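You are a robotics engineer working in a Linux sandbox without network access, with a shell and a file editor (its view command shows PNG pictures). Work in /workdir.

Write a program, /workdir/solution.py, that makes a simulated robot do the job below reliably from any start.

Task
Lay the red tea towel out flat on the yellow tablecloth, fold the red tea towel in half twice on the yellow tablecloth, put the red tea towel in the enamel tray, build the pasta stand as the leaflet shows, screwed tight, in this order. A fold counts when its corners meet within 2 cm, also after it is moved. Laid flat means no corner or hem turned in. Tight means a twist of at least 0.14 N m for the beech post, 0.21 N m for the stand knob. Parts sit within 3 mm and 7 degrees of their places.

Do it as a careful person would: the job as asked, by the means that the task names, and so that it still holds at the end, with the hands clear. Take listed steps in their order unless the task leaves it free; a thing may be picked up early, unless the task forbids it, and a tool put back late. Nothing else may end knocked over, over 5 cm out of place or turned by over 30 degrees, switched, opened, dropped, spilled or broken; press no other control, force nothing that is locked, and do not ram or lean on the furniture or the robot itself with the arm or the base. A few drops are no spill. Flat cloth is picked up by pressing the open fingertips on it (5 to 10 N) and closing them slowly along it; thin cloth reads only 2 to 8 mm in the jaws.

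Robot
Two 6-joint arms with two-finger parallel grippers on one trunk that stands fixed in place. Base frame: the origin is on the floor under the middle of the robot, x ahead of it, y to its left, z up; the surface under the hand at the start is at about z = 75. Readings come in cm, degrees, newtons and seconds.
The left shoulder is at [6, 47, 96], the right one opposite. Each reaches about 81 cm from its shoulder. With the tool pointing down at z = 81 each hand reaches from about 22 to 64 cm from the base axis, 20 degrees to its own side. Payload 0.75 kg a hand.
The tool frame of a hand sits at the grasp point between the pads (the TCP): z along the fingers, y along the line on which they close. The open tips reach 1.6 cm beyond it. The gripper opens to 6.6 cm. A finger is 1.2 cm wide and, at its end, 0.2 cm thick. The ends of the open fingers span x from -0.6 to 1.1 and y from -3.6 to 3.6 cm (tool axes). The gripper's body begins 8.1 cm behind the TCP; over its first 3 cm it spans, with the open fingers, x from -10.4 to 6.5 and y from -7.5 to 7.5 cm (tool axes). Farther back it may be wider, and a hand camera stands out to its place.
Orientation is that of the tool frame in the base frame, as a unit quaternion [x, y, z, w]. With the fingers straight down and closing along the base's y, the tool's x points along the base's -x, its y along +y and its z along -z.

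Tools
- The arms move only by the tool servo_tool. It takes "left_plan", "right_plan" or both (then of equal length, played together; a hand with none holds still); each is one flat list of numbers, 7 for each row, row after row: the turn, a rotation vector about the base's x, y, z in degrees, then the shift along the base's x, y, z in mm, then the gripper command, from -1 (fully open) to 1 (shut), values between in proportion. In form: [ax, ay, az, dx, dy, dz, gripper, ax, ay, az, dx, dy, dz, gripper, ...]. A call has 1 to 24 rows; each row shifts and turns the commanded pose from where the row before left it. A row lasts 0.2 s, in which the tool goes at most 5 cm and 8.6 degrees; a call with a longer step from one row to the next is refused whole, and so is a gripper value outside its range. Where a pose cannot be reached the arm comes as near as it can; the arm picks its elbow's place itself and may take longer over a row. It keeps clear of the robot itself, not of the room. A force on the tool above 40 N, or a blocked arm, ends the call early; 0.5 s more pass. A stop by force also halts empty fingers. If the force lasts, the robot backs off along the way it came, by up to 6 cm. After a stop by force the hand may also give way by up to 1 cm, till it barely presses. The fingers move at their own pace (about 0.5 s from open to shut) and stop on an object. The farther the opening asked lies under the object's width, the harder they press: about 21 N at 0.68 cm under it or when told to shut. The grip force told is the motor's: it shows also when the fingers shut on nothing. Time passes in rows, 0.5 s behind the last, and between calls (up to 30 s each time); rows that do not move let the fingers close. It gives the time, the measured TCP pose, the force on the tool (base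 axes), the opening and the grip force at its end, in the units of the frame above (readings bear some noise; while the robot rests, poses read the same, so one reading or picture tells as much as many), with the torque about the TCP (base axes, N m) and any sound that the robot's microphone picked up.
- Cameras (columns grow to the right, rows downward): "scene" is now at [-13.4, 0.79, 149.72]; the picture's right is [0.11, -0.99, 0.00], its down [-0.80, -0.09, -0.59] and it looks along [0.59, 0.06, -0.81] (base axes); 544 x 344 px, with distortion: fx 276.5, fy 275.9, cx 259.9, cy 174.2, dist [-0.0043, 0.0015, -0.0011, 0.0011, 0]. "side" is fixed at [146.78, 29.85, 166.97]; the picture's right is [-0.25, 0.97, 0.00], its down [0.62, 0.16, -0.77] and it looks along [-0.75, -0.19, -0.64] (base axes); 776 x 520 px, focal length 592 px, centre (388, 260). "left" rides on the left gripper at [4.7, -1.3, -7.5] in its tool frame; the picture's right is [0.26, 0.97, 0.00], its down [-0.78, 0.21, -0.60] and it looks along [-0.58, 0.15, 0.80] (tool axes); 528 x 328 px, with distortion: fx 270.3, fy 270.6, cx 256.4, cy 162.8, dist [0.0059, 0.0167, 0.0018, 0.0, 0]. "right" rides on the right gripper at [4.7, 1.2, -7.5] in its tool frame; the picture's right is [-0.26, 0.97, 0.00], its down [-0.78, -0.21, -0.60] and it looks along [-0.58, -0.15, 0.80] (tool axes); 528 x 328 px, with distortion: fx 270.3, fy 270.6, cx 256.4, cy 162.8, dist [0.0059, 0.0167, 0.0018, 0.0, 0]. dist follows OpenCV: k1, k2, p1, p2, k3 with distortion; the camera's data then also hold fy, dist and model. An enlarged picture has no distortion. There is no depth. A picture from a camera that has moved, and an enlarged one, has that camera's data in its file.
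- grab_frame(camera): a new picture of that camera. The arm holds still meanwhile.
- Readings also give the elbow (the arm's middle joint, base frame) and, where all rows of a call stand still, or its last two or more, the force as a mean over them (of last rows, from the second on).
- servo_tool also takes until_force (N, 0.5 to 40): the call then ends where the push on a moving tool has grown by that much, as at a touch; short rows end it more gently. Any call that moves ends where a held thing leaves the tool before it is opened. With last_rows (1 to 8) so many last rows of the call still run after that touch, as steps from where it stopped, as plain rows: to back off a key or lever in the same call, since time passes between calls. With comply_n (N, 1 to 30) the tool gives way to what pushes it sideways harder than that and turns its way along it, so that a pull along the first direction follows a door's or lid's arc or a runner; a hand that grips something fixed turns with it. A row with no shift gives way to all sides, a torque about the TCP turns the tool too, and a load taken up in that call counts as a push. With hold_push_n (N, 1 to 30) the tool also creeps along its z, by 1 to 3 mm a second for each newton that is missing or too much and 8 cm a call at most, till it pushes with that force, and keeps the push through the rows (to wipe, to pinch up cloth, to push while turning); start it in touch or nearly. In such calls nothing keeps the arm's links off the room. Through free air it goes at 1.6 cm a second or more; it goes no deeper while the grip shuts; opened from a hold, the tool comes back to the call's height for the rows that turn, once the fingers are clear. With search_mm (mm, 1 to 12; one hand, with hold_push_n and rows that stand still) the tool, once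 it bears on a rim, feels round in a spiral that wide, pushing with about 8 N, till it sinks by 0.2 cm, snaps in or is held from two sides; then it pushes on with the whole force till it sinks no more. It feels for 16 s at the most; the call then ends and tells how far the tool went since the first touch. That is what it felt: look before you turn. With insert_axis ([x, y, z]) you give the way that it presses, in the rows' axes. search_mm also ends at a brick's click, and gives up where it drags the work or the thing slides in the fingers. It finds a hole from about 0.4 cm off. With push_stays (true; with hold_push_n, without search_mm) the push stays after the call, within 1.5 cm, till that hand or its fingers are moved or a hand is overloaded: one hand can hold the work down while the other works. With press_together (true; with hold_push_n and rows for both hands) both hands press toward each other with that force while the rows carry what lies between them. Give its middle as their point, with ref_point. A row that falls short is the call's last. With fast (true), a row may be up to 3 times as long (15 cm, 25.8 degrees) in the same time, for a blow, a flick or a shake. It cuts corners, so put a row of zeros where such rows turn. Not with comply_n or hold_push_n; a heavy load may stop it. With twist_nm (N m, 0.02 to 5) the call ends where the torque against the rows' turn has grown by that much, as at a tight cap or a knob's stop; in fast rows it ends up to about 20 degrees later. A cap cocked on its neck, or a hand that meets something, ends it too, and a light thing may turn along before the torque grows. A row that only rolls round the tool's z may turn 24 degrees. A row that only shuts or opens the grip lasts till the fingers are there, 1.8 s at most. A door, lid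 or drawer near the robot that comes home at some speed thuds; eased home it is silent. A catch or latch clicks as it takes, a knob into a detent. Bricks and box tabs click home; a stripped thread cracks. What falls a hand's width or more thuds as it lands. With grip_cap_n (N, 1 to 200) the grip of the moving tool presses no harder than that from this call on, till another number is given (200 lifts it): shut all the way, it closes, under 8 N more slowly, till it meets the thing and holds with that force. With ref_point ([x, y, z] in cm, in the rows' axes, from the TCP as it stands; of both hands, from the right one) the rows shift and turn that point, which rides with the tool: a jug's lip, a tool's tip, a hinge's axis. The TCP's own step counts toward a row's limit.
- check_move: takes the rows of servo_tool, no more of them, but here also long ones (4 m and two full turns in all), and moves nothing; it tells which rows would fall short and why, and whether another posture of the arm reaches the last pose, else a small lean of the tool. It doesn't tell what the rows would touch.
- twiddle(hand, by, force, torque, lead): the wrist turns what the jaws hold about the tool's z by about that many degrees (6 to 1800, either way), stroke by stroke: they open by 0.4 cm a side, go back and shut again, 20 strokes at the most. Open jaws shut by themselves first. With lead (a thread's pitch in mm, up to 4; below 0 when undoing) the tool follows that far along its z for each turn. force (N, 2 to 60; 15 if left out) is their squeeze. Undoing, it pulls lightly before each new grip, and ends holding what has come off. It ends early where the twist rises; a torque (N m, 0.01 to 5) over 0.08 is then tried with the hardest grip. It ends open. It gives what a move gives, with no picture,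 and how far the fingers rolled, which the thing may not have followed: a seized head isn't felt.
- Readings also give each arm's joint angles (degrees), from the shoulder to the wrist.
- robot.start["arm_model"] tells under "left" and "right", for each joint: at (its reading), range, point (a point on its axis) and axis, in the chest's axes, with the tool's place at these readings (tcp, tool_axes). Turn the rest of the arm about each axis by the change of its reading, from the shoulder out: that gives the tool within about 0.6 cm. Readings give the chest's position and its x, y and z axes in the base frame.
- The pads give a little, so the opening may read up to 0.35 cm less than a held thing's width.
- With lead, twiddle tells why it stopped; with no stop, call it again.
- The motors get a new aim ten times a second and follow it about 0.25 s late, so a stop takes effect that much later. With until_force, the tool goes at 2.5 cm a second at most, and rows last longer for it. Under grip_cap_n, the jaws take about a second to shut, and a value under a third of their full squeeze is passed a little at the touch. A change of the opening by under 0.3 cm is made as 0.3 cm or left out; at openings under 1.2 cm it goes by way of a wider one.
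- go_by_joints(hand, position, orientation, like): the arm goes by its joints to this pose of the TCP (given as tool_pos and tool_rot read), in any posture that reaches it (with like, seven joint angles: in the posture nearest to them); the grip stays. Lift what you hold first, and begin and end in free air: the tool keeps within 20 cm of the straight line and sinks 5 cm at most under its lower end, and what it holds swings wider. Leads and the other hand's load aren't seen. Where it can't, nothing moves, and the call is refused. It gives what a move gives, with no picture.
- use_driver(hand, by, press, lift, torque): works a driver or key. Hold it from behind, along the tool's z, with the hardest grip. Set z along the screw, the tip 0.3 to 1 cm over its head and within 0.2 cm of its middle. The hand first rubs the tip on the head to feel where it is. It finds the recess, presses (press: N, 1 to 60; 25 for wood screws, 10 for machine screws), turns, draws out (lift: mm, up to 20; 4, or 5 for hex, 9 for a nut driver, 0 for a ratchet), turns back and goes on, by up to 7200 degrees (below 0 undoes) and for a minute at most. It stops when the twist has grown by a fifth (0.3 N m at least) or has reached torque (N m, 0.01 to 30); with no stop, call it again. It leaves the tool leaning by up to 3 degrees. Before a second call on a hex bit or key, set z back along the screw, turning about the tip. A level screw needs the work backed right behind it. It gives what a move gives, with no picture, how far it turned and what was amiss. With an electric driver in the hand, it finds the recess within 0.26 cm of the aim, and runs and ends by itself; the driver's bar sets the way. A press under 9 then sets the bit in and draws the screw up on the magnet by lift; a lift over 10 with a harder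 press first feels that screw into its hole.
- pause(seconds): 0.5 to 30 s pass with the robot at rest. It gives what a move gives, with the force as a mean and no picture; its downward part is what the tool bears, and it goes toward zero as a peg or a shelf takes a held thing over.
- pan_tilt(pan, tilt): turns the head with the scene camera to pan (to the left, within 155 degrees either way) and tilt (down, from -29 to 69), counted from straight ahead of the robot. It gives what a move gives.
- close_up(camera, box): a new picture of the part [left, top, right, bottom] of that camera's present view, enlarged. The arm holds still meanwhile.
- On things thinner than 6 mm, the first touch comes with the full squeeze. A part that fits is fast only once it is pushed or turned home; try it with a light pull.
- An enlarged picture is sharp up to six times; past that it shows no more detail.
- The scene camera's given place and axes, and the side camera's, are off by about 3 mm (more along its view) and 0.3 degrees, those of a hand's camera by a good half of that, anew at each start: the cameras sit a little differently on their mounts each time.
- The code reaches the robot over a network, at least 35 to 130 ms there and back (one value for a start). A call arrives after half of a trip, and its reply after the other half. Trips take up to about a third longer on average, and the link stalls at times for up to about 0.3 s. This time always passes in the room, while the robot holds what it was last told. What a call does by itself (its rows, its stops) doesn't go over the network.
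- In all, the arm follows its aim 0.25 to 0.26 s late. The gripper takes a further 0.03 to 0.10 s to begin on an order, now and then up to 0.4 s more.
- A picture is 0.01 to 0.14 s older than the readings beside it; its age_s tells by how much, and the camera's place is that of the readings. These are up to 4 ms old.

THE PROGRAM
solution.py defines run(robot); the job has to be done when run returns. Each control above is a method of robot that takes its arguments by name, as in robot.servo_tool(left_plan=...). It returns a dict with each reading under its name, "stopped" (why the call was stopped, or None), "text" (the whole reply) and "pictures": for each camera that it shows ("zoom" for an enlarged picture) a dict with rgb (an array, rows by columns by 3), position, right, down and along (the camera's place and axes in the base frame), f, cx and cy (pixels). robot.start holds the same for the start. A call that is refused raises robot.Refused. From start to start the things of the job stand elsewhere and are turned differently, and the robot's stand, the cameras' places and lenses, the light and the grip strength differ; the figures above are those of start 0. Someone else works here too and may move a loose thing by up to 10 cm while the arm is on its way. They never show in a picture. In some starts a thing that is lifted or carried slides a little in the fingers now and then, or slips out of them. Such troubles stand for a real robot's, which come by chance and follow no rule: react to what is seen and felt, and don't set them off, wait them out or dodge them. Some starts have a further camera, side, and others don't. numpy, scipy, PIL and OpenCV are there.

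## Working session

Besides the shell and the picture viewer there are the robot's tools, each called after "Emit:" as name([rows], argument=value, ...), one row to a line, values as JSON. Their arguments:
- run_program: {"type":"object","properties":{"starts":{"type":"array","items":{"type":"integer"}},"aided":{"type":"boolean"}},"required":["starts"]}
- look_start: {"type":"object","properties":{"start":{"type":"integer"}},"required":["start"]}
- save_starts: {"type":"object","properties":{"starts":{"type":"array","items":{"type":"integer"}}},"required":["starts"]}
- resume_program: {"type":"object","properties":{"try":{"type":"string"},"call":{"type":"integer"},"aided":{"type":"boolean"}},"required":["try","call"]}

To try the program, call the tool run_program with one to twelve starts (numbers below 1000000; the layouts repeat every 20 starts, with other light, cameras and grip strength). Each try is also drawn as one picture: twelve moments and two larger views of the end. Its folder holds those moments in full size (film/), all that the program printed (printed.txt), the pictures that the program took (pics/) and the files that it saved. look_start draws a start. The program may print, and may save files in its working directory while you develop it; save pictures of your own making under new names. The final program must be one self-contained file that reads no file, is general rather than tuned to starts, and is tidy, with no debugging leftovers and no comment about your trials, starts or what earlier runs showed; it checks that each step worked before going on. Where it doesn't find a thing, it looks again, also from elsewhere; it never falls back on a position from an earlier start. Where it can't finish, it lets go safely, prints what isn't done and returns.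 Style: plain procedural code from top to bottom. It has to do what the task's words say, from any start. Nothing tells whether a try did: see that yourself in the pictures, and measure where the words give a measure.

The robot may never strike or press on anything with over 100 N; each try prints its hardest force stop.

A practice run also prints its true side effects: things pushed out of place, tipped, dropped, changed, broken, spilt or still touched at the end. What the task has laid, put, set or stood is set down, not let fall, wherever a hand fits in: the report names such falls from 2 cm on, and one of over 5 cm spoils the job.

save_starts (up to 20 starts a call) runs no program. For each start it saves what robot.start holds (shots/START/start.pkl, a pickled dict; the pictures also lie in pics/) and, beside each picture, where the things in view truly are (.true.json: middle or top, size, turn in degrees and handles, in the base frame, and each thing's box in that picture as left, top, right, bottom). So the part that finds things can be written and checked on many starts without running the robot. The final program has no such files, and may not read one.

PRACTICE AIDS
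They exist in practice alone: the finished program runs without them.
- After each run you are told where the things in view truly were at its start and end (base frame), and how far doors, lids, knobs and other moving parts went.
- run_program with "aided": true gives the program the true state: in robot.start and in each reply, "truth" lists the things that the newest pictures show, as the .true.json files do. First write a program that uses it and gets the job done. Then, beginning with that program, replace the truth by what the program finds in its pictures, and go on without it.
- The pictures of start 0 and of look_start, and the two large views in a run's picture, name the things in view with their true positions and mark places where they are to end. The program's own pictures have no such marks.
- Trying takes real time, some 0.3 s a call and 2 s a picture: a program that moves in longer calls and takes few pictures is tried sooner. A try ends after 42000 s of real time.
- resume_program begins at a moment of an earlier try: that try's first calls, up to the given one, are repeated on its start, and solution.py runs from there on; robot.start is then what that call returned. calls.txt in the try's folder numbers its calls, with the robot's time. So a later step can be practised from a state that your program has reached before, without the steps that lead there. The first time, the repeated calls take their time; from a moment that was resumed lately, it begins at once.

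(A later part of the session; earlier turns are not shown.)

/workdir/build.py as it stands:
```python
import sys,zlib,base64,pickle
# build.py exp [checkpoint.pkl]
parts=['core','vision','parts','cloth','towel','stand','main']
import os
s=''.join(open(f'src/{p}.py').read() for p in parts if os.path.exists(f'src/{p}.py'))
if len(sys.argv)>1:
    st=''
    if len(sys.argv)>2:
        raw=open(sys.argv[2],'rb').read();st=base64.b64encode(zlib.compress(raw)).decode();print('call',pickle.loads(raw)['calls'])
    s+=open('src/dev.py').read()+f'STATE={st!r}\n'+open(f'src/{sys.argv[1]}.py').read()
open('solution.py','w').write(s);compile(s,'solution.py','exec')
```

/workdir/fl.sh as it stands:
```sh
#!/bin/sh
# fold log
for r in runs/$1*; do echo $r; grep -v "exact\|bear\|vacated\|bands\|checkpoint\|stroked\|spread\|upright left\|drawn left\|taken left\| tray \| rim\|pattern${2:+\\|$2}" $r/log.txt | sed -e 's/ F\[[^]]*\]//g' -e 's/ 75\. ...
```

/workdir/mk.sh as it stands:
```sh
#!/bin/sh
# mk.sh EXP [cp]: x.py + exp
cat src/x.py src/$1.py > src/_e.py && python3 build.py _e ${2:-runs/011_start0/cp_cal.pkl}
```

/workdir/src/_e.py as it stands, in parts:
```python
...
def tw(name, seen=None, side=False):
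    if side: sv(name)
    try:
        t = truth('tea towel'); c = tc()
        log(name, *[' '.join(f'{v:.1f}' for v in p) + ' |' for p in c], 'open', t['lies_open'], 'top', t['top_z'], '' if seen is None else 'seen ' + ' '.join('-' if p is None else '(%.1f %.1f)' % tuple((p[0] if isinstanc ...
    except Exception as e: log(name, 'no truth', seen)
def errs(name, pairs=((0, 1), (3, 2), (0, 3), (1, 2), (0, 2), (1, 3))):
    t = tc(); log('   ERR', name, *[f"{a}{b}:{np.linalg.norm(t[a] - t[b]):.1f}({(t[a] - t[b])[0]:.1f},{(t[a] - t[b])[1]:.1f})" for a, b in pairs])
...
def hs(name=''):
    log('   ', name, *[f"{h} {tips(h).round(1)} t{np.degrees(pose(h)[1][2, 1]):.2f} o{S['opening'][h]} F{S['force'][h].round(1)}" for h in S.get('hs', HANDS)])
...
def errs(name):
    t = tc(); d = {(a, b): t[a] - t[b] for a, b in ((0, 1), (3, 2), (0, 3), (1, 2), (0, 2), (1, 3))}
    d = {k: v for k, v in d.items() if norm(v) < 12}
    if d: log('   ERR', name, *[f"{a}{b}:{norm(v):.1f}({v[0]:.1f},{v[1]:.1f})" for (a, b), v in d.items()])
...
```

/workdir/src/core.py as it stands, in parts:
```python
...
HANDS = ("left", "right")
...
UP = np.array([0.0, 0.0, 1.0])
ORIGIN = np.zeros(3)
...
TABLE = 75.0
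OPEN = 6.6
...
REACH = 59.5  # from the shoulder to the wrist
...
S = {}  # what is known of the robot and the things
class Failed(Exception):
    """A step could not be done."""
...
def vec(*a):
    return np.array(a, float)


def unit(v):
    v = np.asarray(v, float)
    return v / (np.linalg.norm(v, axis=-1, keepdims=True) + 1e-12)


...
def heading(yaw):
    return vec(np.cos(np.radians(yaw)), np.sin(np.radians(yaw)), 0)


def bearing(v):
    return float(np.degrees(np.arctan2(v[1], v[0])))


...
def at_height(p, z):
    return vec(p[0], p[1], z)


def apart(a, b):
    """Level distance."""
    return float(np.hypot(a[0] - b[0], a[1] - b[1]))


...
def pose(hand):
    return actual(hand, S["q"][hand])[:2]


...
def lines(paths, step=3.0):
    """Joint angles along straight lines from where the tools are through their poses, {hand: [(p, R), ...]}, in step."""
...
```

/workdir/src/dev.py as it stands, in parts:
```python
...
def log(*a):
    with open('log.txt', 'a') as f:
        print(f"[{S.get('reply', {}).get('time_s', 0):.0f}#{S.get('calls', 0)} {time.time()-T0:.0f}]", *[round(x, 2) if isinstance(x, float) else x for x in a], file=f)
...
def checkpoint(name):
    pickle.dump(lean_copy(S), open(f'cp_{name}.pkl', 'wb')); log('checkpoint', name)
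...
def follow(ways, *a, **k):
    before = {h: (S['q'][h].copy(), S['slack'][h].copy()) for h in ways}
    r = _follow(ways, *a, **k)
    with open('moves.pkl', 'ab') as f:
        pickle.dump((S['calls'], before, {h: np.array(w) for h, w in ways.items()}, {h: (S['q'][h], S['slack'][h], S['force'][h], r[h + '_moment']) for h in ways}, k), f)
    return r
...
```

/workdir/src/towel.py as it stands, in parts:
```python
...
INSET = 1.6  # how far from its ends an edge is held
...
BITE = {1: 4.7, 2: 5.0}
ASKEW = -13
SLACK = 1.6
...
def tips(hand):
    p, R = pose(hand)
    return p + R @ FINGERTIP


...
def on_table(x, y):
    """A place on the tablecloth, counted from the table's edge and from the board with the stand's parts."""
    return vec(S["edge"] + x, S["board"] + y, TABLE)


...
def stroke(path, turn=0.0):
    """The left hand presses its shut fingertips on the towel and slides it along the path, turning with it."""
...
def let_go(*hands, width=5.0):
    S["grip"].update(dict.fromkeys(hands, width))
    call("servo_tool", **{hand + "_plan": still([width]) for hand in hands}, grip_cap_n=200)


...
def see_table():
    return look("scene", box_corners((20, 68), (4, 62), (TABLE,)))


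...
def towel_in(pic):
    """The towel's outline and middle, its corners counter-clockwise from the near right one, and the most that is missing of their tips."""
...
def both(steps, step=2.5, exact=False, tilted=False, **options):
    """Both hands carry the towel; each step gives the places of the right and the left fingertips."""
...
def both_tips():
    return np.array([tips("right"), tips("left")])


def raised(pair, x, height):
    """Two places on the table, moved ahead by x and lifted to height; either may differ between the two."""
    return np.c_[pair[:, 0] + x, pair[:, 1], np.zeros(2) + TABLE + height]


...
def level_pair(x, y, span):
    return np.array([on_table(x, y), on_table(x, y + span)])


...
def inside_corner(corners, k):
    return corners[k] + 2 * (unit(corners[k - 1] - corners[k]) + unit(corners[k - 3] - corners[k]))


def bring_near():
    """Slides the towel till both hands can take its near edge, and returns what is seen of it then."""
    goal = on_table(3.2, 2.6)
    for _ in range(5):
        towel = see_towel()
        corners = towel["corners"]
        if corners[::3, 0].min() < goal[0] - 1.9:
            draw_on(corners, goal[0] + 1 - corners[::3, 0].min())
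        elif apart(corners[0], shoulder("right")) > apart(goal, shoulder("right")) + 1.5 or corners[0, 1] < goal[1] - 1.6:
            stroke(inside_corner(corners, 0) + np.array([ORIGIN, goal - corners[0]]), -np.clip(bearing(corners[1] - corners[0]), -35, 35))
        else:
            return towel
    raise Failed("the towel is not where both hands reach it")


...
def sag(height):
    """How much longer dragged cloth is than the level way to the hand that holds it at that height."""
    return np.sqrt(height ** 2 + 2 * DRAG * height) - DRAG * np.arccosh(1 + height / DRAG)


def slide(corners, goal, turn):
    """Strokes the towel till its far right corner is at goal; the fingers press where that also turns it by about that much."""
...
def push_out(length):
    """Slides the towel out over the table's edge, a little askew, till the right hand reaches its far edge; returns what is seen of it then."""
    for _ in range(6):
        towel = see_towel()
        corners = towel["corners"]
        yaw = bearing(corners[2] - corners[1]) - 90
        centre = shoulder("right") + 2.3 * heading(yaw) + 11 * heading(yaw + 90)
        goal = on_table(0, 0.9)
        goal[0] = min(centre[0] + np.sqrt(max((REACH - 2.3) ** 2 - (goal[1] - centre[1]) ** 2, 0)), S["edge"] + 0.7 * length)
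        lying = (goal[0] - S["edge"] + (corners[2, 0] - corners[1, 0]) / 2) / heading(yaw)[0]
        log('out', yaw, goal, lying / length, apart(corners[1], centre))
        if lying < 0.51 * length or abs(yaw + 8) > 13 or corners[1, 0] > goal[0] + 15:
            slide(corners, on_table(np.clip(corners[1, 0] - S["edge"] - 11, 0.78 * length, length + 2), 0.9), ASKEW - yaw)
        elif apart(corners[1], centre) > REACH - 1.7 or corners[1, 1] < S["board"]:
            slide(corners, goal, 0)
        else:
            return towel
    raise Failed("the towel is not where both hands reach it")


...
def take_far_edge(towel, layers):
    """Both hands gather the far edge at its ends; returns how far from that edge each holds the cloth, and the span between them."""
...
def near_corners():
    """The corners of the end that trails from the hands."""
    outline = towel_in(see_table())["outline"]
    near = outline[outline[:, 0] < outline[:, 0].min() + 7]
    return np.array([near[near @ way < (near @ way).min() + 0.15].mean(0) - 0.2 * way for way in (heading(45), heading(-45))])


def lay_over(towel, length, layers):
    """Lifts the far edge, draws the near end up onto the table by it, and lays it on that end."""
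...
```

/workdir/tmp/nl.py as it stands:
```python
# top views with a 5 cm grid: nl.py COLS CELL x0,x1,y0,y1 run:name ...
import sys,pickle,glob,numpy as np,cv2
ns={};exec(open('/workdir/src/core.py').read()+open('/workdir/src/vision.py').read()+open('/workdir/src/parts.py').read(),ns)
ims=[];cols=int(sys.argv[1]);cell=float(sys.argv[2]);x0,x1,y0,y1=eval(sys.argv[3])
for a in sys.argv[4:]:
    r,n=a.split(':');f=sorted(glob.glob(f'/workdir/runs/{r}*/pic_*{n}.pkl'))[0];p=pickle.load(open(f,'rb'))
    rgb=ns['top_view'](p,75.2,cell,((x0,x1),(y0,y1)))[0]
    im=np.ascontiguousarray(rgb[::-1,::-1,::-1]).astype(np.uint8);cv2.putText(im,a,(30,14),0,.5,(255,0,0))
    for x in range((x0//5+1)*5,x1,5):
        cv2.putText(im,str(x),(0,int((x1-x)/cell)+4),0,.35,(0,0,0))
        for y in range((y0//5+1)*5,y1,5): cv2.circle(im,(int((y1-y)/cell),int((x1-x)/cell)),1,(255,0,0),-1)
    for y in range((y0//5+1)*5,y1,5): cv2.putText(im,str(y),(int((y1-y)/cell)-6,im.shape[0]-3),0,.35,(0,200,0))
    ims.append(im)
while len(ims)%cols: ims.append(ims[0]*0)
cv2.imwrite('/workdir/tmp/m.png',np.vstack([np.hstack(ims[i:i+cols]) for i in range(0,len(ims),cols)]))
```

Emit:
resume_program(try="076_start3", call=127, aided=true)

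```text
start 3: the program ran to its end; ended at 307 s after 53 calls; force stops 0; side effects: towel tray was pushed out of place; picture: runs/099_start3/film.png
truly, at the start (base frame, cm): red tea towel middle [46.3, 26.5, 75.9], its own corners [[29.9, 33.9, 75.1], [28.1, 20.8, 75.1], [63.4, 20.1, 75.1], [61.7, 34.9, 75.1]], 51% lying open; yellow tablecloth top [58.6, 16.1, 75.0], turned -90.0 degrees; towel tray top [41.3, 52.3, 75.4], turned -93.0 degrees; marble foot middle [50.1, 3.1, 77.6], turned -90.0 degrees; walnut hub middle [34.6, 5.1, 77.0], turned -90.0 degrees; brass washer middle [49.1, -12.9, 76.9], turned -90.0 degrees; drying rod middle [36.1, -2.4, 77.1], turned -90.0 degrees; drying rod middle [36.1, -6.2, 77.1], turned -90.0 degrees; drying rod middle [36.1, -10.0, 77.1], turned -90.0 degrees; drying rod middle [36.1, -13.8, 77.1], turned -90.0 degrees; drying rod middle [36.1, -17.6, 77.1], turned -90.0 degrees; drying rod middle [36.1, -21.4, 77.1], turned -90.0 degrees; drying rod middle [36.1, -25.2, 77.1], turned -90.0 degrees; drying rod middle [36.1, -29.0, 77.1], turned -90.0 degrees; beech post middle [55.6, -17.8, 77.7], turned 0.0 degrees; stand knob middle [49.1, -20.9, 77.4], turned -90.0 degrees
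truly, at the end (base frame, cm): red tea towel middle [27.8, 28.5, 71.5], its own corners [[22.1, 44.3, 60.7], [21.7, 18.0, 57.1], [41.1, 12.4, 75.1], [44.7, 39.9, 75.1]], 65% lying open; yellow tablecloth top [58.6, 16.1, 75.0], turned -90.0 degrees; towel tray top [46.1, 59.1, 75.4], turned -91.0 degrees; marble foot middle [50.1, 3.1, 77.6], turned -90.0 degrees; walnut hub middle [34.6, 5.1, 77.0], turned -90.0 degrees; brass washer middle [49.1, -12.9, 76.9], turned -90.0 degrees; drying rod middle [36.1, -2.4, 77.1], turned -90.0 degrees; drying rod middle [36.1, -6.2, 77.1], turned -90.0 degrees; drying rod middle [36.1, -10.0, 77.1], turned -90.0 degrees; drying rod middle [36.1, -13.8, 77.1], turned -90.0 degrees; drying rod middle [36.1, -17.6, 77.1], turned -90.0 degrees; drying rod middle [36.1, -21.4, 77.1], turned -90.0 degrees; drying rod middle [36.1, -25.2, 77.1], turned -90.0 degrees; drying rod middle [36.1, -29.0, 77.1], turned -90.0 degrees; beech post middle [55.6, -17.8, 77.7], turned 0.0 degrees; stand knob middle [49.1, -20.9, 77.4], turned -90.0 degrees
```

```bash
cd /workdir && ./fl.sh 099
```

```text
runs/099_start3
#128 seen 27.5 15.2| 65.4 17.1| 63.3 45.0| 25.6 42.8| seen (27.0 15.0) (64.4 16.8) (61.5 44.7) (25.1 42.2)
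#128 sides [37.38 28.08 36.49 27.26] 0.43 0.94
#129 seen 27.5 15.2| 65.4 17.1| 63.3 45.0| 25.6 42.8| seen (27.1 15.0) (64.4 16.8) (61.5 44.7) (25.2 42.2)
#129 out 5.87 [37.98 12.37 75. ] 0.39 77.76
#129 slide [53.42 12.37 75. ] -18.87 (np.float64(5.816376027840552), [array([32.87, 20.21, 75. ]), array([24.67, 25.8 , 75. ])])
#138 seen 20.5 22.8 71.4|54.8 12.7| 61.5 39.9| 25.0 49.4| seen (20.9 21.8) (54.1 12.4) (59.8 39.6) (24.4 48.7)
#138 out -11.86 [39.9 12.37 75. ] 0.57 65.61
#138 slide [39.9 12.37 75. ] 0 (np.float64(5.750609258938241), [array([39.8 , 30.63, 75. ]), array([25.63, 30.63, 75. ])])
#147 seen 22.0 21.1 57.7|41.7 13.2| 47.0 40.5| 21.4 48.1 63.0| seen (20.7 16.6) (40.4 13.2) (45.3 40.2) (20.9 45.1)
#147 out -10.28 [39.81 12.37 75. ] 0.55 58.23
#147 slide [39.81 12.37 75. ] 0 (np.float64(0.22129542854320594), [array([24.7 , 17.94, 75. ]), array([24.12, 17.09, 75. ])])
#156 seen 22.0 19.6 57.6|41.8 13.2| 46.2 40.6| 21.4 47.0 61.8| seen (20.7 15.6) (40.6 13.0) (44.4 40.4) (21.6 44.0)
#156 out -7.91 [39.65 12.37 75. ] 0.53 58.23
#156 slide [39.65 12.37 75. ] 0 (np.float64(0.4748431382884634), [array([25.06, 23.14, 75. ]), array([24.16, 22.49, 75. ])])
#165 seen 22.2 17.1 57.7|42.3 13.2| 44.8 41.0| 22.5 44.0 60.1| seen (20.5 14.4) (40.9 13.1) (43.1 40.7) (20.9 42.5)
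#165 out -4.55 [39.36 12.37 75. ] 0.5 58.68
#165 slide [51.34 12.37 75. ] -8.45 (np.float64(0.3719230126711025), [array([40.25, 30.01, 75. ]), array([53.16, 29.15, 75. ])])
#173 seen 21.3 18.8 69.6|53.6 11.8| 58.2 39.5| 21.5 45.8 73.6| seen (20.9 18.2) (52.6 11.8) (56.4 39.2) (21.4 44.7)
#173 out -7.91 [39.65 12.37 75. ] 0.53 64.5
#173 slide [39.65 12.37 75. ] 0 (np.float64(4.461612533633369), [array([37.83, 28.45, 75. ]), array([24.86, 29.02, 75. ])])
#180 FAILED the towel is not where both hands reach it
```

```bash
cd /workdir && python3 - <<'E'
import sys,re; sys.path.append('tmp'); from ed import F
s=open('src/towel.py').read()
a=s.index('        if lying < 0.51'); b=s.index('    raise Failed("the towel is not where both hands reach it")',a)
s=s[:a]+'''        if abs(yaw + 9) > 15 or corners[1, 0] > goal[0] + (17 if lying > 0.51 * length else 5):
            slide(corners, on_table(np.clip(corners[1, 0] - S["edge"] - 11, 0.78 * length, length + 2), 0.9), ASKEW - yaw)
        elif corners[1, 0] > goal[0] + 5:
            slide(corners, goal - vec(0.7, 0.5, 0), -2)
        elif apart(corners[1], centre) > REACH - 1.3 or corners[1, 1] < S["board"]:
            stroke(inside_corner(corners, 1) + np.array([ORIGIN, goal - corners[1]]))
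        else:
            return towel
'''+s[b:]
open('src/towel.py','w').write(s)
E
./mk.sh e34 runs/076_start3/cp_flat.pkl
```

```text
call 127
```

Emit:
resume_program(try="076_start3", call=127, aided=true)

```text
start 3: the program ran to its end; ended at 272 s after 29 calls; force stops 0; side effects: towel tray was pushed out of place; pasta towel is still touched; picture: runs/100_start3/film.png
truly, at the start (base frame, cm): red tea towel middle [46.3, 26.5, 75.9], its own corners [[29.9, 33.9, 75.1], [28.1, 20.8, 75.1], [63.4, 20.1, 75.1], [61.7, 34.9, 75.1]], 51% lying open; yellow tablecloth top [58.6, 16.1, 75.0], turned -90.0 degrees; towel tray top [41.3, 52.3, 75.4], turned -93.0 degrees; marble foot middle [50.1, 3.1, 77.6], turned -90.0 degrees; walnut hub middle [34.6, 5.1, 77.0], turned -90.0 degrees; brass washer middle [49.1, -12.9, 76.9], turned -90.0 degrees; drying rod middle [36.1, -2.4, 77.1], turned -90.0 degrees; drying rod middle [36.1, -6.2, 77.1], turned -90.0 degrees; drying rod middle [36.1, -10.0, 77.1], turned -90.0 degrees; drying rod middle [36.1, -13.8, 77.1], turned -90.0 degrees; drying rod middle [36.1, -17.6, 77.1], turned -90.0 degrees; drying rod middle [36.1, -21.4, 77.1], turned -90.0 degrees; drying rod middle [36.1, -25.2, 77.1], turned -90.0 degrees; drying rod middle [36.1, -29.0, 77.1], turned -90.0 degrees; beech post middle [55.6, -17.8, 77.7], turned 0.0 degrees; stand knob middle [49.1, -20.9, 77.4], turned -90.0 degrees
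truly, at the end (base frame, cm): red tea towel middle [41.7, 32.5, 84.4], its own corners [[31.6, 49.2, 75.1], [26.6, 21.6, 75.2], [47.6, 18.0, 96.3], [47.7, 45.0, 94.9]], 53% lying open; yellow tablecloth top [58.6, 16.1, 75.0], turned -90.0 degrees; towel tray top [46.1, 59.1, 75.4], turned -91.0 degrees; marble foot middle [50.1, 3.1, 77.6], turned -90.0 degrees; walnut hub middle [34.6, 5.1, 77.0], turned -90.0 degrees; brass washer middle [49.1, -12.9, 76.9], turned -90.0 degrees; drying rod middle [36.1, -2.4, 77.1], turned -90.0 degrees; drying rod middle [36.1, -6.2, 77.1], turned -90.0 degrees; drying rod middle [36.1, -10.0, 77.1], turned -90.0 degrees; drying rod middle [36.1, -13.8, 77.1], turned -90.0 degrees; drying rod middle [36.1, -17.6, 77.1], turned -90.0 degrees; drying rod middle [36.1, -21.4, 77.1], turned -90.0 degrees; drying rod middle [36.1, -25.2, 77.1], turned -90.0 degrees; drying rod middle [36.1, -29.0, 77.1], turned -90.0 degrees; beech post middle [55.6, -17.8, 77.7], turned 0.0 degrees; stand knob middle [49.1, -20.9, 77.4], turned -90.0 degrees
```

```bash
cd /workdir && sed -i 's/log(.slide., goal, turn, best)/log("slide", turn, best[0], *np.ravel(best[1] or [])[[0, 1, 3, 4]])/' src/towel.py; ./fl.sh 100 slide
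```

```text
runs/100_start3
#128 seen 27.5 15.2| 65.4 17.1| 63.3 45.0| 25.6 42.8| seen (27.0 15.0) (64.4 16.8) (61.5 44.7) (25.1 42.2)
#128 sides [37.38 28.08 36.49 27.26] 0.43 0.94
#129 seen 27.5 15.2| 65.4 17.1| 63.3 45.0| 25.6 42.8| seen (27.1 15.0) (64.4 16.8) (61.5 44.7) (25.2 42.2)
#129 out 5.87 [37.96 12.39 75. ] 0.39 77.76
#138 seen 20.5 22.8 71.6|54.9 12.7| 61.7 39.9| 25.2 49.5| seen (20.9 21.7) (54.2 12.5) (59.8 39.6) (24.6 48.7)
#138 out -11.74 [39.87 12.39 75. ] 0.56 65.74
#147 seen 22.1 21.2 58.1|41.9 13.1| 47.7 40.1| 21.4 48.4 63.7| seen (21.2 16.5) (40.9 12.8) (46.1 39.9) (20.7 45.6)
#147 out -10.85 [39.82 12.39 75. ] 0.56 58.09
#147 planned [41.2 14.56 45.69 37.97]
#152 shut left [41.8 38.6 74.9] o0.3 right [38.3 15.5 75.4] o0.21
#152 pinched left [41.8 38.6 74.9] o0.3 right [38.3 15.5 75.4] o0.21
#152 pinched 22.2 20.8 59.1|39.0 14.2| 44.8 40.5| 21.5 48.0 64.3| 
#152 lean 42.7
#156 seen 27.0 21.9| 48.0 18.2 96.3|48.1 45.2 94.9|32.0 49.5| seen (26.3 21.5) (75.8 29.3) (69.5 61.7) (31.7 49.4)
#156 near [26.36 21.46 31.19 48.77] bite [3.5 3.91] span 23.66
#156 FAILED the right arm does not reach [47.0, 22.0, 89.0]
```

```bash
cd /workdir && grep "drawn left\|bear" runs/100_start3/log.txt | tail -5 | cut -c1-170; python3 - <<'E'
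import sys,re; sys.path.append('tmp'); from ed import F
with F('towel') as f:
    f.fn('lay_over','''def lay_over(towel, length, layers):
    """Lifts the far edge, draws the near end up onto the table by it, and lays it on that end."""
    span, bite = take_far_edge(towel, layers), BITE[layers]
    v = unit(towel["corners"][2] - towel["corners"][1])
    pair = at_height((S["edge"], tips("right")[1]), TABLE) + np.outer((0, span), v)
    ahead, height = length / 2 + 5, next(h for h in np.arange(3, 30, 0.25) if sag(h) > length / 2 - bite - 4)
    both([raised(both_tips(), 0.5, 1.5), raised((pair + both_tips()) / 2, ahead / 2, height / 2), raised(pair, ahead, height)], 1.2, True)
    near = near_corners(bearing(v))
    hs('drawn'); tw('drawn'); errs('drawn'); log('near', near[:, :2].ravel(), 'span', span); checkpoint('drawn%d' % layers)
    v = unit(near[1] - near[0])
    pair = near.mean(0) + np.outer((-span / 2, span / 2), v)
    u, top = unit(at_height(both_tips().mean(0), TABLE) - pair.mean(0)), length / 2 - bite - SLACK
    arc = [(length / 2 - back * top, up * top) for back, up, _ in map(heading, (95, 75, 50, 25))]
    both([raised(pair + along * u, 0, height) for along, height in (*arc, (bite, 1.2))], 1.2, True)
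    hs('low'); tw('low')
    let_go(*HANDS, width=3.2)
    follow(lines({hand: [(pose(hand)[0] + 7 * UP, pose(hand)[1])] for hand in HANDS}, 1.2), rest=0)
''')
    f.fn('near_corners','''def near_corners(across):
    """The corners of the end that trails from the hands."""
    outline = towel_in(see_table())["outline"]
    depth = outline @ heading(across - 90)
    near = outline[depth < depth.min() + 6]
    return np.array([near[near @ way < (near @ way).min() + 0.15].mean(0) - 0.2 * way for way in (heading(across - 45), heading(across - 135))])
''')
    f.rep('''    return np.clip((both_tips() - pair) @ inward, 3.5, 6), min(apart(*pair), (tips("left") - tips("right")) @ v + 0.3)''','''    return min(apart(*pair), (tips("left") - tips("right")) @ v + 0.3)''')
    f.rep('returns how far from that edge each holds the cloth, and the span between them','returns the span between them')
E
./mk.sh e34 runs/076_start3/cp_flat.pkl
```

```text
[231#133 7]     bear left [32.9 20.2 75. ] t0.17 o0.0 F[-2.9  3.3  3.1] right [ 26.3 -12.3  92.4] t-0.35 o5.01 F[ 2.9  5.6 -0.4]
[246#142 28]     bear left [39.8 30.6 74.9] t0.19 o0.0 F[-3.2  2.3  3.2] right [ 26.3 -12.3  92.4] t-0.35 o5.01 F[ 3.   5.6 -0.4]
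[261#151 51]     bear left [43.5 38.2 74.9] t0.49 o5.55 F[-4.8  1.1  8.9] right [39.4 14.9 75.3] t0.46 o5.64 F[-5.4 -8.1  5. ]
[264#152 58]     bear left [41.8 38.6 74.9] t-0.39 o0.3 F[ 6.6 -3.1  7.5] right [38.3 15.5 75.4] t-0.35 o0.21 F[8.3 5.5 8.9]
[272#156 79]     drawn left [46.5 42.9 96.6] t0.62 o0.27 F[-0.2  0.  -4.1] right [47.  19.2 96.9] t-29.04 o0.21 F[ 6.9 12.3 -0.2]
call 127
```

Emit:
resume_program(try="076_start3", call=127, aided=true)

```text
start 3: the program ran to its end; ended at 322 s after 56 calls; force stops 0; side effects: towel tray was pushed out of place; picture: runs/101_start3/film.png
truly, at the start (base frame, cm): red tea towel middle [46.3, 26.5, 75.9], its own corners [[29.9, 33.9, 75.1], [28.1, 20.8, 75.1], [63.4, 20.1, 75.1], [61.7, 34.9, 75.1]], 51% lying open; yellow tablecloth top [58.6, 16.1, 75.0], turned -90.0 degrees; towel tray top [41.3, 52.3, 75.4], turned -93.0 degrees; marble foot middle [50.1, 3.1, 77.6], turned -90.0 degrees; walnut hub middle [34.6, 5.1, 77.0], turned -90.0 degrees; brass washer middle [49.1, -12.9, 76.9], turned -90.0 degrees; drying rod middle [36.1, -2.4, 77.1], turned -90.0 degrees; drying rod middle [36.1, -6.2, 77.1], turned -90.0 degrees; drying rod middle [36.1, -10.0, 77.1], turned -90.0 degrees; drying rod middle [36.1, -13.8, 77.1], turned -90.0 degrees; drying rod middle [36.1, -17.6, 77.1], turned -90.0 degrees; drying rod middle [36.1, -21.4, 77.1], turned -90.0 degrees; drying rod middle [36.1, -25.2, 77.1], turned -90.0 degrees; drying rod middle [36.1, -29.0, 77.1], turned -90.0 degrees; beech post middle [55.6, -17.8, 77.7], turned 0.0 degrees; stand knob middle [49.1, -20.9, 77.4], turned -90.0 degrees
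truly, at the end (base frame, cm): red tea towel middle [39.4, 30.3, 75.5], its own corners [[34.9, 43.9, 75.1], [27.2, 22.5, 75.1], [25.9, 24.1, 77.1], [39.8, 42.4, 76.0]], 45% lying open; yellow tablecloth top [58.6, 16.1, 75.0], turned -90.0 degrees; towel tray top [46.1, 59.1, 75.4], turned -91.0 degrees; marble foot middle [50.1, 3.1, 77.6], turned -90.0 degrees; walnut hub middle [34.6, 5.1, 77.0], turned -90.0 degrees; brass washer middle [49.1, -12.9, 76.9], turned -90.0 degrees; drying rod middle [36.1, -2.4, 77.1], turned -90.0 degrees; drying rod middle [36.1, -6.2, 77.1], turned -90.0 degrees; drying rod middle [36.1, -10.0, 77.1], turned -90.0 degrees; drying rod middle [36.1, -13.8, 77.1], turned -90.0 degrees; drying rod middle [36.1, -17.6, 77.1], turned -90.0 degrees; drying rod middle [36.1, -21.4, 77.1], turned -90.0 degrees; drying rod middle [36.1, -25.2, 77.1], turned -90.0 degrees; drying rod middle [36.1, -29.0, 77.1], turned -90.0 degrees; beech post middle [55.6, -17.8, 77.7], turned 0.0 degrees; stand knob middle [49.1, -20.9, 77.4], turned -90.0 degrees
```

```bash
cd /workdir && sed -i 's/\\|drawn left//' fl.sh; ./fl.sh 101 slide | tail -n +8
```

```text
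#147 seen 22.0 20.4 57.7|41.8 13.2| 46.7 40.5| 21.3 47.4 62.1| seen (20.6 16.4) (40.5 13.1) (45.1 40.3) (22.0 44.2)
#147 out -9.62 [39.67 12.43 75. ] 0.54 58.21
#155 seen 22.0 20.1 57.4|41.4 12.4| 46.6 40.0| 21.3 47.1 62.2| seen (20.7 15.9) (40.2 12.3) (44.9 39.8) (22.1 44.0)
#155 out -9.6 [39.67 12.43 75. ] 0.54 57.4
#155 planned [40.52 14.06 44.53 37.81]
#162 shut left [40.6 38.3 75. ] o0.3 right [37.4 14.4 75.3] o0.24
#162 pinched left [40.6 38.3 75. ] o0.3 right [37.4 14.4 75.3] o0.24
#162 pinched 22.2 19.9 58.1|38.2 13.6| 43.5 40.5| 21.4 47.5 63.4| 
#162 lean 37.02
#165 seen 26.3 21.6| 46.6 13.7 96.5|52.2 40.4 95.1|36.2 47.8| seen (25.5 20.9) (72.4 22.4) (70.5 52.5) (35.4 47.2)
#165 drawn left [49.9 38.2 96.6] o0.3 right [45.7 14.4 96.9] o0.24
#165 drawn 26.3 21.6| 46.6 13.7 96.5|52.2 40.4 95.1|36.2 47.8| 
#165 near [25.7 21.08 35.28 47.1 ] span 24.09
#168 low left [39. 43.5 76. ] o0.3 right [30.6 20.8 76.2] o0.24
#168 low 26.4 21.4| 31.4 20.1 75.8|42.1 45.0| 36.8 47.5| 
#172 seen 26.4 21.4| 30.0 20.1 77.1|41.3 45.2 75.6|36.8 47.5| seen (25.8 20.9) (40.7 14.5) (51.3 40.0) (36.3 47.4)
#172 ERR released 01:4.3(-3.6,1.3) 32:5.0(-4.5,2.2)
#182 seen 27.6 22.8| 26.3 24.4 77.1|40.2 42.6 76.0|35.3 44.1| seen (26.4 23.6) (41.3 15.0) (51.1 39.7) (34.2 44.2)
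#182 ERR F1 01:2.9(1.3,-1.6) 32:5.2(-4.9,1.5)
#183 seen 27.6 22.8| 26.3 24.4 77.1|40.2 42.6 76.0|35.3 44.1| seen (26.4 23.6) (41.3 15.0) (51.2 39.7) (34.6 44.2)
#183 sides [17.22 26.54 17.19 22.16] 2.43 0.79
#183 ERR now 01:2.9(1.3,-1.6) 32:5.2(-4.9,1.5)
#183 FAILED the towel does not lie evenly
```

```bash
cd /workdir && python3 tmp/ol.py 2 4 34,50,9,45 t 101:0155 && cp tmp/m.png tmp/m1.png && python3 tmp/nl.py 3 0.09 18,56,10,52 101_start3:0165_scene 101_start3:0172_scene 101_start3:0182_scene && python3 - <<'E'
import cv2,numpy as np
a,b=cv2.imread('/workdir/tmp/m1.png'),cv2.imread('/workdir/tmp/m.png')
w=max(a.shape[1],b.shape[1]);cv2.imwrite('/workdir/tmp/m.png',np.vstack([np.pad(i,((0,0),(0,w-i.shape[1]),(0,0))) for i in (a,b)]))
E
```

```text
(no output)
```

View /workdir/tmp/m.png

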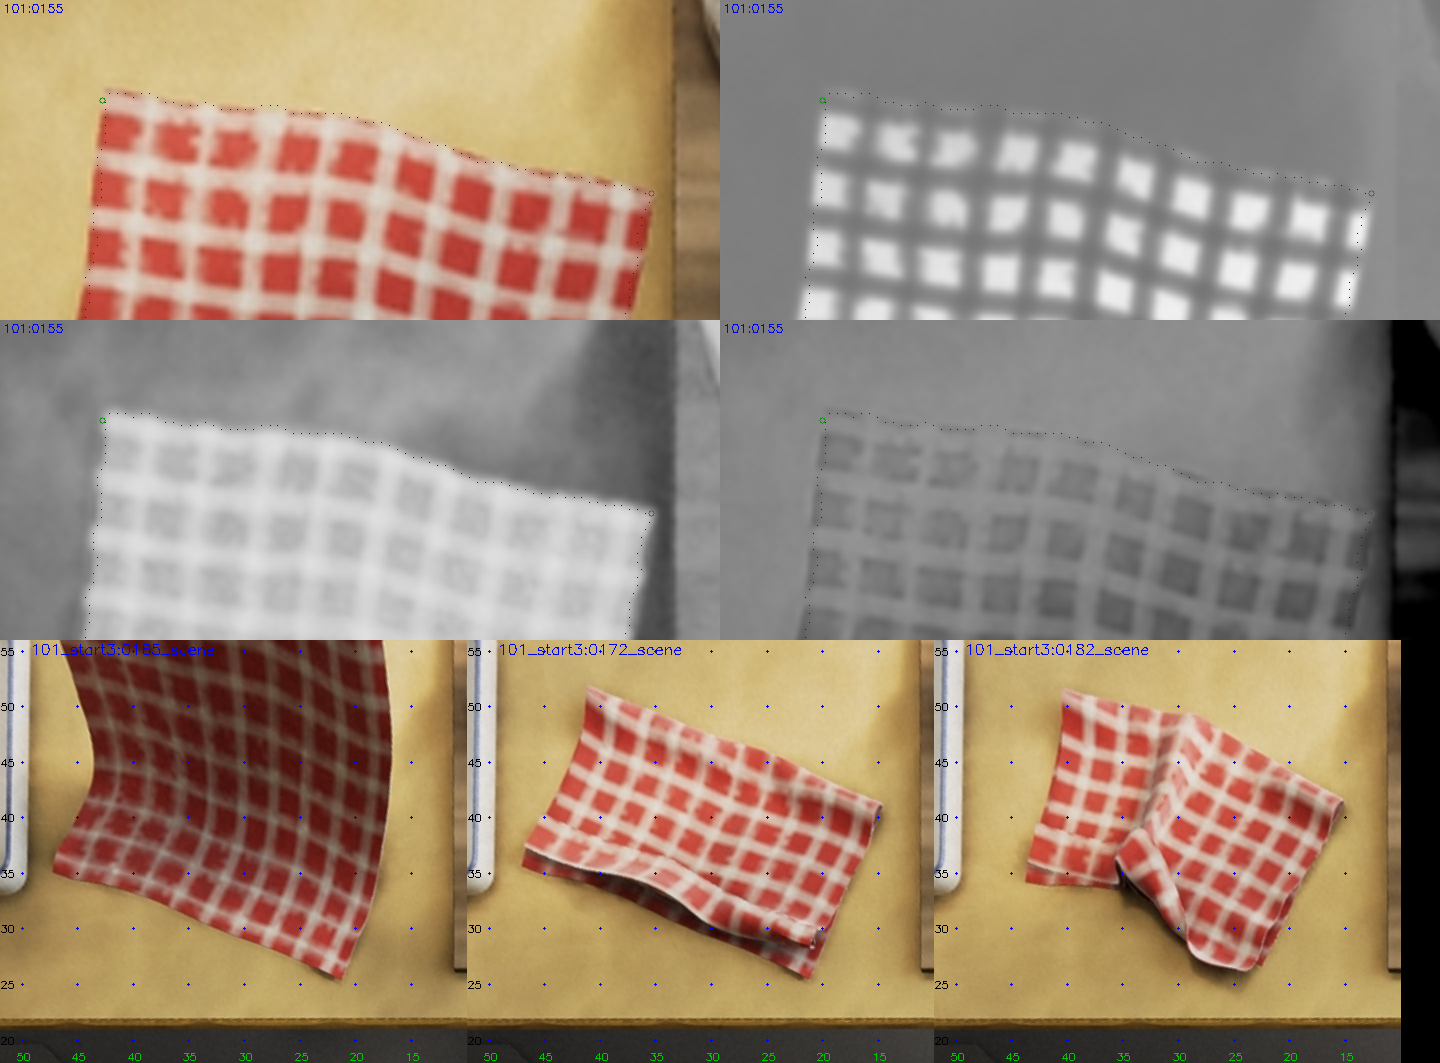

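```bash
cd /workdir && python3 - <<'E'
import sys,re; sys.path.append('tmp'); from ed import F
with F('towel') as f:
    f.rep('ASKEW = -13','ASKEW = -6')
    f.rep('abs(yaw + 9) > 15 or corners[1, 0] > goal[0] + (17 if lying > 0.51 * length else 5)','abs(yaw + 3) > 9 or corners[1, 0] > goal[0] + (17 if lying > 0.46 * length else 5)')
    f.rep('slide(corners, goal - vec(0.7, 0.5, 0), -2)','slide(corners, goal - vec(0.3, 0.7, 0), np.clip(ASKEW - yaw, -4, 0))')
    f.rep('''    log('planned',''','''    for point in pair:
        point += inward * (((towel["outline"] - point) @ inward)[abs((towel["outline"] - point) @ v) < 0.7].min() - 0.1)
    log('planned',''')
    f.rep('min(OPEN - bite, 0.9)','min(OPEN - bite, 1.3)')
    f.rep('''    ahead, height = length / 2 + 5, next(h for h in np.arange(3, 30, 0.25) if sag(h) > length / 2 - bite - 4)
    both([raised(both_tips(), 0.5, 1.5), raised((pair + both_tips()) / 2, ahead / 2, height / 2), raised(pair, ahead, height)], 1.2, True)''',
'''    both([raised(both_tips(), 0.5, 1.5), raised(both_tips(), 2, 5), raised(pair, length - 8, 10.5)], 1.2, True)''')
    f.rep('''    v = unit(towel["corners"][2] - towel["corners"][1])
    pair = at_height((S["edge"], tips("right")[1]), TABLE) + np.outer((0, span), v)''','''    pair = level_pair(0, INSET + 1.6, span)''')
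    f.rep('near_corners(bearing(v))','near_corners()')
    f.fn('near_corners','''def near_corners():
    """The corners of the end that trails from the hands."""
    outline = towel_in(see_table())["outline"]
    return np.array([outline[outline @ way < (outline @ way).min() + 0.15].mean(0) - 0.2 * way for way in (heading(40), heading(-45))])
''')
    f.fn('sag','')
    f.rep('DRAG = 15.0  # the pull on dragged cloth, as the length of cloth that weighs as much\n','')
E
./mk.sh e34 runs/076_start3/cp_flat.pkl
```

```text
call 127
```

Emit:
resume_program(try="076_start3", call=127, aided=true)

```text
start 3: the program ran to its end; ended at 446 s after 125 calls; force stops 0; side effects: towel tray was pushed out of place; picture: runs/102_start3/film.png
truly, at the start (base frame, cm): red tea towel middle [46.3, 26.5, 75.9], its own corners [[29.9, 33.9, 75.1], [28.1, 20.8, 75.1], [63.4, 20.1, 75.1], [61.7, 34.9, 75.1]], 51% lying open; yellow tablecloth top [58.6, 16.1, 75.0], turned -90.0 degrees; towel tray top [41.3, 52.3, 75.4], turned -93.0 degrees; marble foot middle [50.1, 3.1, 77.6], turned -90.0 degrees; walnut hub middle [34.6, 5.1, 77.0], turned -90.0 degrees; brass washer middle [49.1, -12.9, 76.9], turned -90.0 degrees; drying rod middle [36.1, -2.4, 77.1], turned -90.0 degrees; drying rod middle [36.1, -6.2, 77.1], turned -90.0 degrees; drying rod middle [36.1, -10.0, 77.1], turned -90.0 degrees; drying rod middle [36.1, -13.8, 77.1], turned -90.0 degrees; drying rod middle [36.1, -17.6, 77.1], turned -90.0 degrees; drying rod middle [36.1, -21.4, 77.1], turned -90.0 degrees; drying rod middle [36.1, -25.2, 77.1], turned -90.0 degrees; drying rod middle [36.1, -29.0, 77.1], turned -90.0 degrees; beech post middle [55.6, -17.8, 77.7],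 turned 0.0 degrees; stand knob middle [49.1, -20.9, 77.4], turned -90.0 degrees
truly, at the end (base frame, cm): red tea towel middle [44.9, 58.4, 76.2], its own corners [[34.7, 53.8, 77.2], [36.7, 50.3, 75.5], [36.3, 51.3, 75.9], [36.4, 52.3, 76.1]], 26% lying open; yellow tablecloth top [58.6, 16.1, 75.0], turned -90.0 degrees; towel tray top [46.1, 59.1, 75.4], turned -91.0 degrees; marble foot middle [50.1, 3.1, 77.6], turned -90.0 degrees; walnut hub middle [34.6, 5.1, 77.0], turned -90.0 degrees; brass washer middle [49.1, -12.9, 76.9], turned -90.0 degrees; drying rod middle [36.1, -2.4, 77.1], turned -90.0 degrees; drying rod middle [36.1, -6.2, 77.1], turned -90.0 degrees; drying rod middle [36.1, -10.0, 77.1], turned -90.0 degrees; drying rod middle [36.1, -13.8, 77.1], turned -90.0 degrees; drying rod middle [36.1, -17.6, 77.1], turned -90.0 degrees; drying rod middle [36.1, -21.4, 77.1], turned -90.0 degrees; drying rod middle [36.1, -25.2, 77.1], turned -90.0 degrees; drying rod middle [36.1, -29.0, 77.1], turned -90.0 degrees; beech post middle [55.6, -17.8, 77.7], turned 0.0 degrees; stand knob middle [49.1, -20.9, 77.4], turned -90.0 degrees
```

```bash
cd /workdir && ./fl.sh 102 slide | tail -n +6
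```

```text
#138 seen 21.1 18.1 70.4|54.7 12.8| 58.2 40.4| 21.5 45.5 73.6| seen (21.2 17.7) (53.9 12.7) (56.5 40.2) (21.4 44.5)
#138 out -5.43 [39.41 12.39 75. ] 0.5 66.15
#147 seen 22.1 16.1 56.1|40.7 12.2| 43.0 40.0| 22.6 42.6 58.4| seen (21.7 13.1) (39.7 12.1) (41.3 39.7) (21.3 41.0)
#147 out -3.25 [39.19 12.39 75. ] 0.48 57.22
#147 planned [39.92 13.82 41.93 37.69]
#153 shut left [38. 37.9 74.9] o0.69 right [36.6 14. 75.3] o0.3
#154 pinched left [37.7 37.8 74.9] o0.27 right [36.6 14. 75.3] o0.3
#154 pinched 21.9 14.6 56.9|37.5 12.9| 38.4 40.1| 22.7 41.8 58.1| 
#154 lean 37.78
#158 seen 22.7 14.8| 52.6 13.8 85.1|52.4 41.0 85.7|23.7 42.9| seen (22.2 14.6) (64.1 17.0) (61.8 46.8) (23.0 42.3)
#158 drawn left [51.7 38.7 85.6] o0.27 right [51.6 14.8 85.5] o0.27
#158 drawn 22.7 14.8| 52.6 13.8 85.1|52.4 41.0 85.7|23.7 42.9| 
#158 near [21.91 14.67 23.01 42.19] span 23.96
#161 low left [27.7 40.1 76.1] o0.27 right [26.8 16.2 76.2] o0.27
#161 low 23.4 14.6| 27.8 15.2 76.2|28.3 42.5 76.3|23.3 42.8| 
#165 seen 23.3 14.6| 23.6 15.2 76.1|24.5 42.8 76.4|23.3 42.8| seen (22.8 14.5) (40.6 13.5) (41.6 41.3) (23.7 42.7)
#165 ERR released 01:1.2(-0.3,-0.6) 32:1.8(-1.2,0.0)
#174 seen 24.6 14.6| 25.0 15.2 76.0|25.8 41.6 76.2|24.2 42.0| seen (24.0 14.5) (42.2 13.6) (42.5 41.0) (23.8 41.6)
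#174 ERR F1 01:1.1(-0.4,-0.7) 32:2.0(-1.6,0.4)
#175 seen 24.6 14.6| 25.0 15.2 76.0|25.8 41.6 76.2|24.2 42.0| seen (24.0 14.5) (42.2 13.6) (42.5 41.0) (23.8 41.6)
#175 sides [18.17 27.4 18.65 27.19] 0.25 0.94
#175 ERR now 01:1.1(-0.4,-0.7) 32:2.0(-1.6,0.4)
#186 seen 31.3 28.9| 32.1 28.9 76.0|55.4 42.5 76.2|55.1 44.0| seen (40.3 13.0) (62.6 26.6) (54.0 43.3) (30.5 28.3)
#186 ERR TURNED 01:1.1(-0.8,0.0) 32:2.0(-0.3,1.6)
#187 seen 31.3 28.9| 32.1 28.9 76.0|55.4 42.5 76.2|55.1 44.0| seen (40.3 13.0) (62.7 26.6) (54.0 43.3) (30.6 28.2)
#187 sides [26.2 18.83 27.87 18.1 ] 0.37 0.93
#187 ERR now 01:1.1(-0.8,0.0) 32:2.0(-0.3,1.6)
#188 seen 31.3 28.9| 32.1 28.9 76.0|55.4 42.5 76.2|55.1 44.0| seen (40.3 13.0) (62.7 26.6) (54.0 43.3) (30.6 28.3)
#188 out 27.57 [33.16 12.39 75. ] 0.29 86.66
#197 seen 28.2 32.6| 28.9 32.0 76.0|55.5 28.6 76.1|56.1 30.1| seen (25.0 13.9) (51.9 11.5) (54.9 29.3) (27.3 31.8)
#197 out -9.38 [39.73 12.39 75. ] 0.71 63.67
#206 seen 22.2 31.8 68.2|20.6 31.1 68.5|42.9 29.1 76.1|43.5 30.4| seen (20.8 12.6) (39.9 11.5) (42.3 29.6) (21.3 30.7)
#206 out -7.7 [39.61 12.39 75. ] 0.69 56.64
#206 planned [40.78 12.61 42.41 27.72]
#212 shut left [38.2 28.3 75. ] o1.11 right [37.5 13.5 75.3] o0.72
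#214 pinched left [37.9 28.4 75. ] o0.84 right [37.5 13.5 75.3] o0.69
#214 pinched 22.2 30.6 67.9|20.8 29.9 68.1|39.1 28.9 76.9|39.2 30.8| 
#214 lean 36.65
#217 seen 24.4 33.0| 24.7 32.4 75.9|42.9 30.2 87.4|42.8 31.9 85.4| seen (21.5 15.0) (49.0 15.2) (50.5 34.5) (23.7 32.1)
#217 drawn left [41.9 29.7 85.6] o0.6 right [41.6 14.7 85.3] o0.39
#217 drawn 24.4 33.0| 24.7 32.4 75.9|42.9 30.2 87.4|42.8 31.9 85.4| 
#217 ERR drawn 01:1.1(-0.3,0.7) 32:2.6(-0.1,1.7)
#217 near [21.31 14.67 23.7 32.1 ] span 15.11
#219 low left [28.4 30.6 76.2] o0.63 right [26.4 15.6 76.2] o0.36
#219 low 24.4 33.0| 24.7 32.4 76.0|29.5 31.1 78.0|29.6 32.9 76.1| 
#223 seen 24.4 33.0| 24.7 32.5 75.7|25.1 32.0 75.9|26.8 33.2 77.1| seen (21.3 14.3) (35.5 12.6) (37.9 31.1) (23.8 33.6)
#223 ERR released 01:0.9(-0.3,0.6) 32:2.4(1.7,1.2) 03:3.1(-2.4,-0.2) 12:0.6(-0.4,0.4) 02:1.5(-0.7,1.0) 13:2.6(-2.1,-0.8)
#233 seen 27.7 32.2| 27.8 31.6 75.6|28.9 31.6 75.9|30.0 33.1 76.6| seen (25.5 13.2) (39.7 13.0) (41.5 30.4) (27.0 31.4)
#233 ERR F2 01:0.8(-0.1,0.6) 32:2.0(1.1,1.5) 03:2.9(-2.3,-0.9) 12:1.1(-1.1,0.0) 02:1.6(-1.2,0.6) 13:2.8(-2.2,-1.5)
#234 seen 27.7 32.2| 27.8 31.6 75.6|28.9 31.6 75.9|30.0 33.1 76.6| seen (25.4 13.2) (39.7 13.0) (41.5 30.3) (27.0 31.4)
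#234 sides [14.23 17.44 14.55 18.31] 2.31 0.99
#234 ERR now 01:0.8(-0.1,0.6) 32:2.0(1.1,1.5) 03:2.9(-2.3,-0.9) 12:1.1(-1.1,0.0) 02:1.6(-1.2,0.6) 13:2.8(-2.2,-1.5)
#250 in 37.1 50.5 75.5|36.7 51.5 75.9|36.8 52.5 76.1|35.1 54.0 77.2| 
#250 ERR in 01:1.1(0.4,-1.0) 32:2.5(-1.7,1.5) 03:4.4(2.0,-3.5) 12:1.0(-0.1,-1.0) 02:2.1(0.3,-2.0) 13:3.2(1.6,-2.5)
#252 [10.87 9.09 0. ]
```

```bash
cd /workdir && python3 tmp/nl.py 3 0.075 18,50,9,46 102_start3:0161_scene 102_start3:0165_scene 102_start3:0174_scene 102_start3:0206_scene 102_start3:0223_scene 102_start3:0233_scene
```

```text
Traceback (most recent call last):
  File "/workdir/tmp/nl.py", line 6, in <module>
    r,n=a.split(':');f=sorted(glob.glob(f'/workdir/runs/{r}*/pic_*{n}.pkl'))[0];p=pickle.load(open(f,'rb'))
                       ~~~~~~~~~~~~~~~~~~~~~~~~~~~~~~~~~~~~~~~~~~~~~~~~~~~~~^^^
IndexError: list index out of range
```

View /workdir/tmp/m.png

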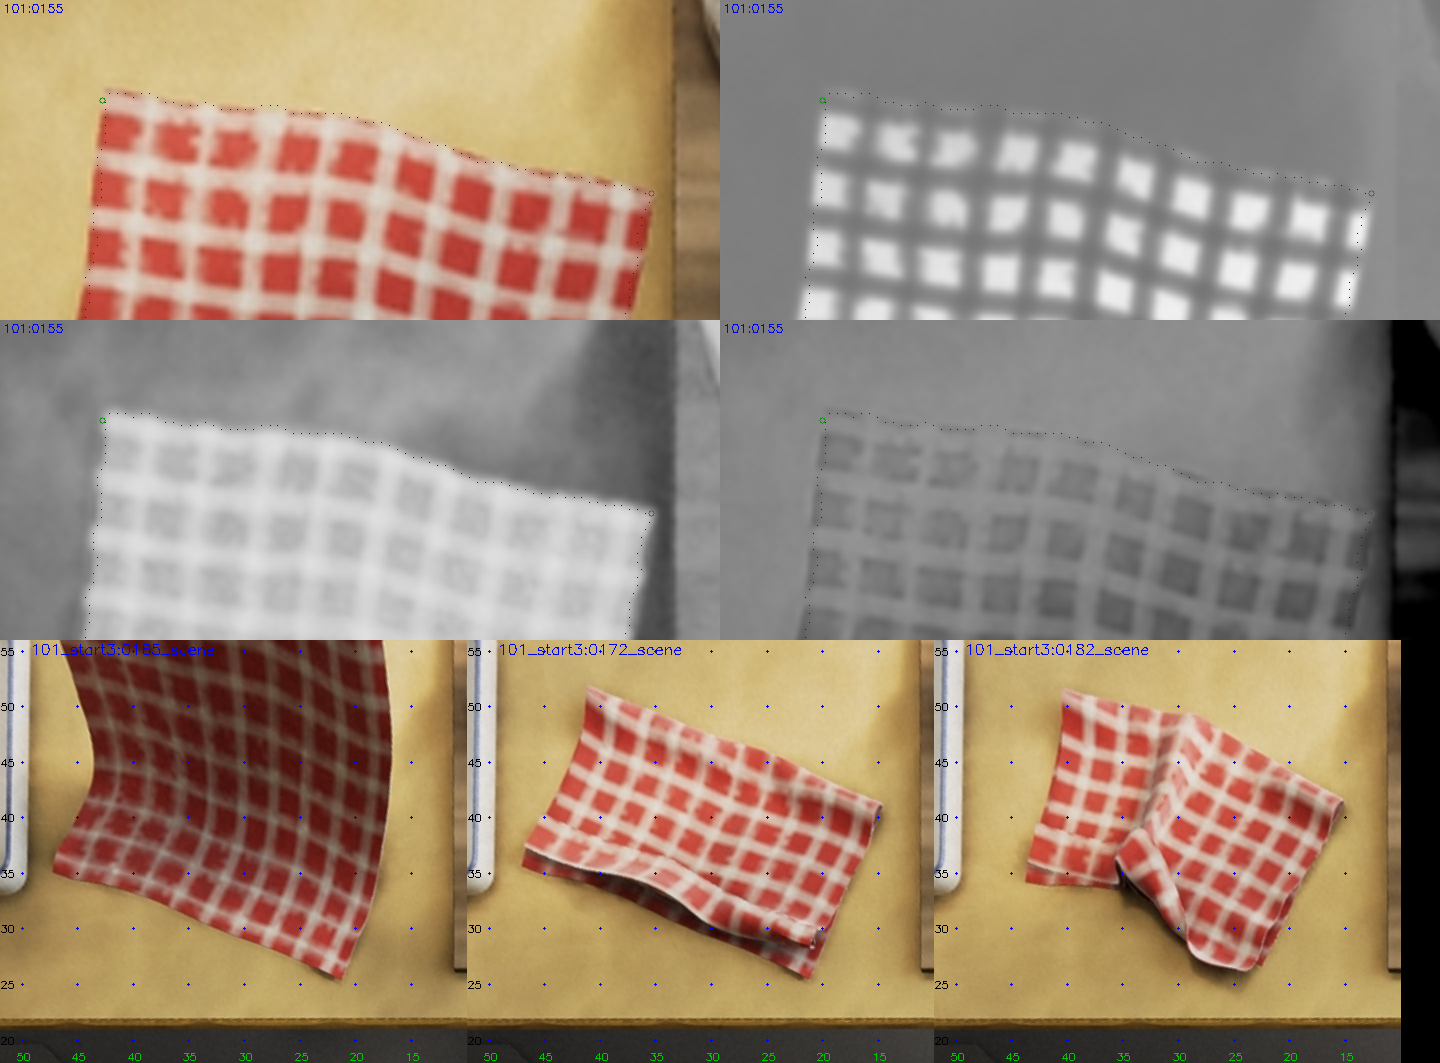

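```bash
cd /workdir && sed -i '2a import os; os.path.exists("/workdir/tmp/m.png") and os.remove("/workdir/tmp/m.png")' tmp/nl.py tmp/ol.py && python3 tmp/nl.py 3 0.085 19,46,9,46 102_start3:0165_scene 102_start3:0174_scene 102_start3:0206_scene 102_start3:0217_scene 102_start3:0223_scene 102_start3:0233_scene
```

```text
(no output)
```

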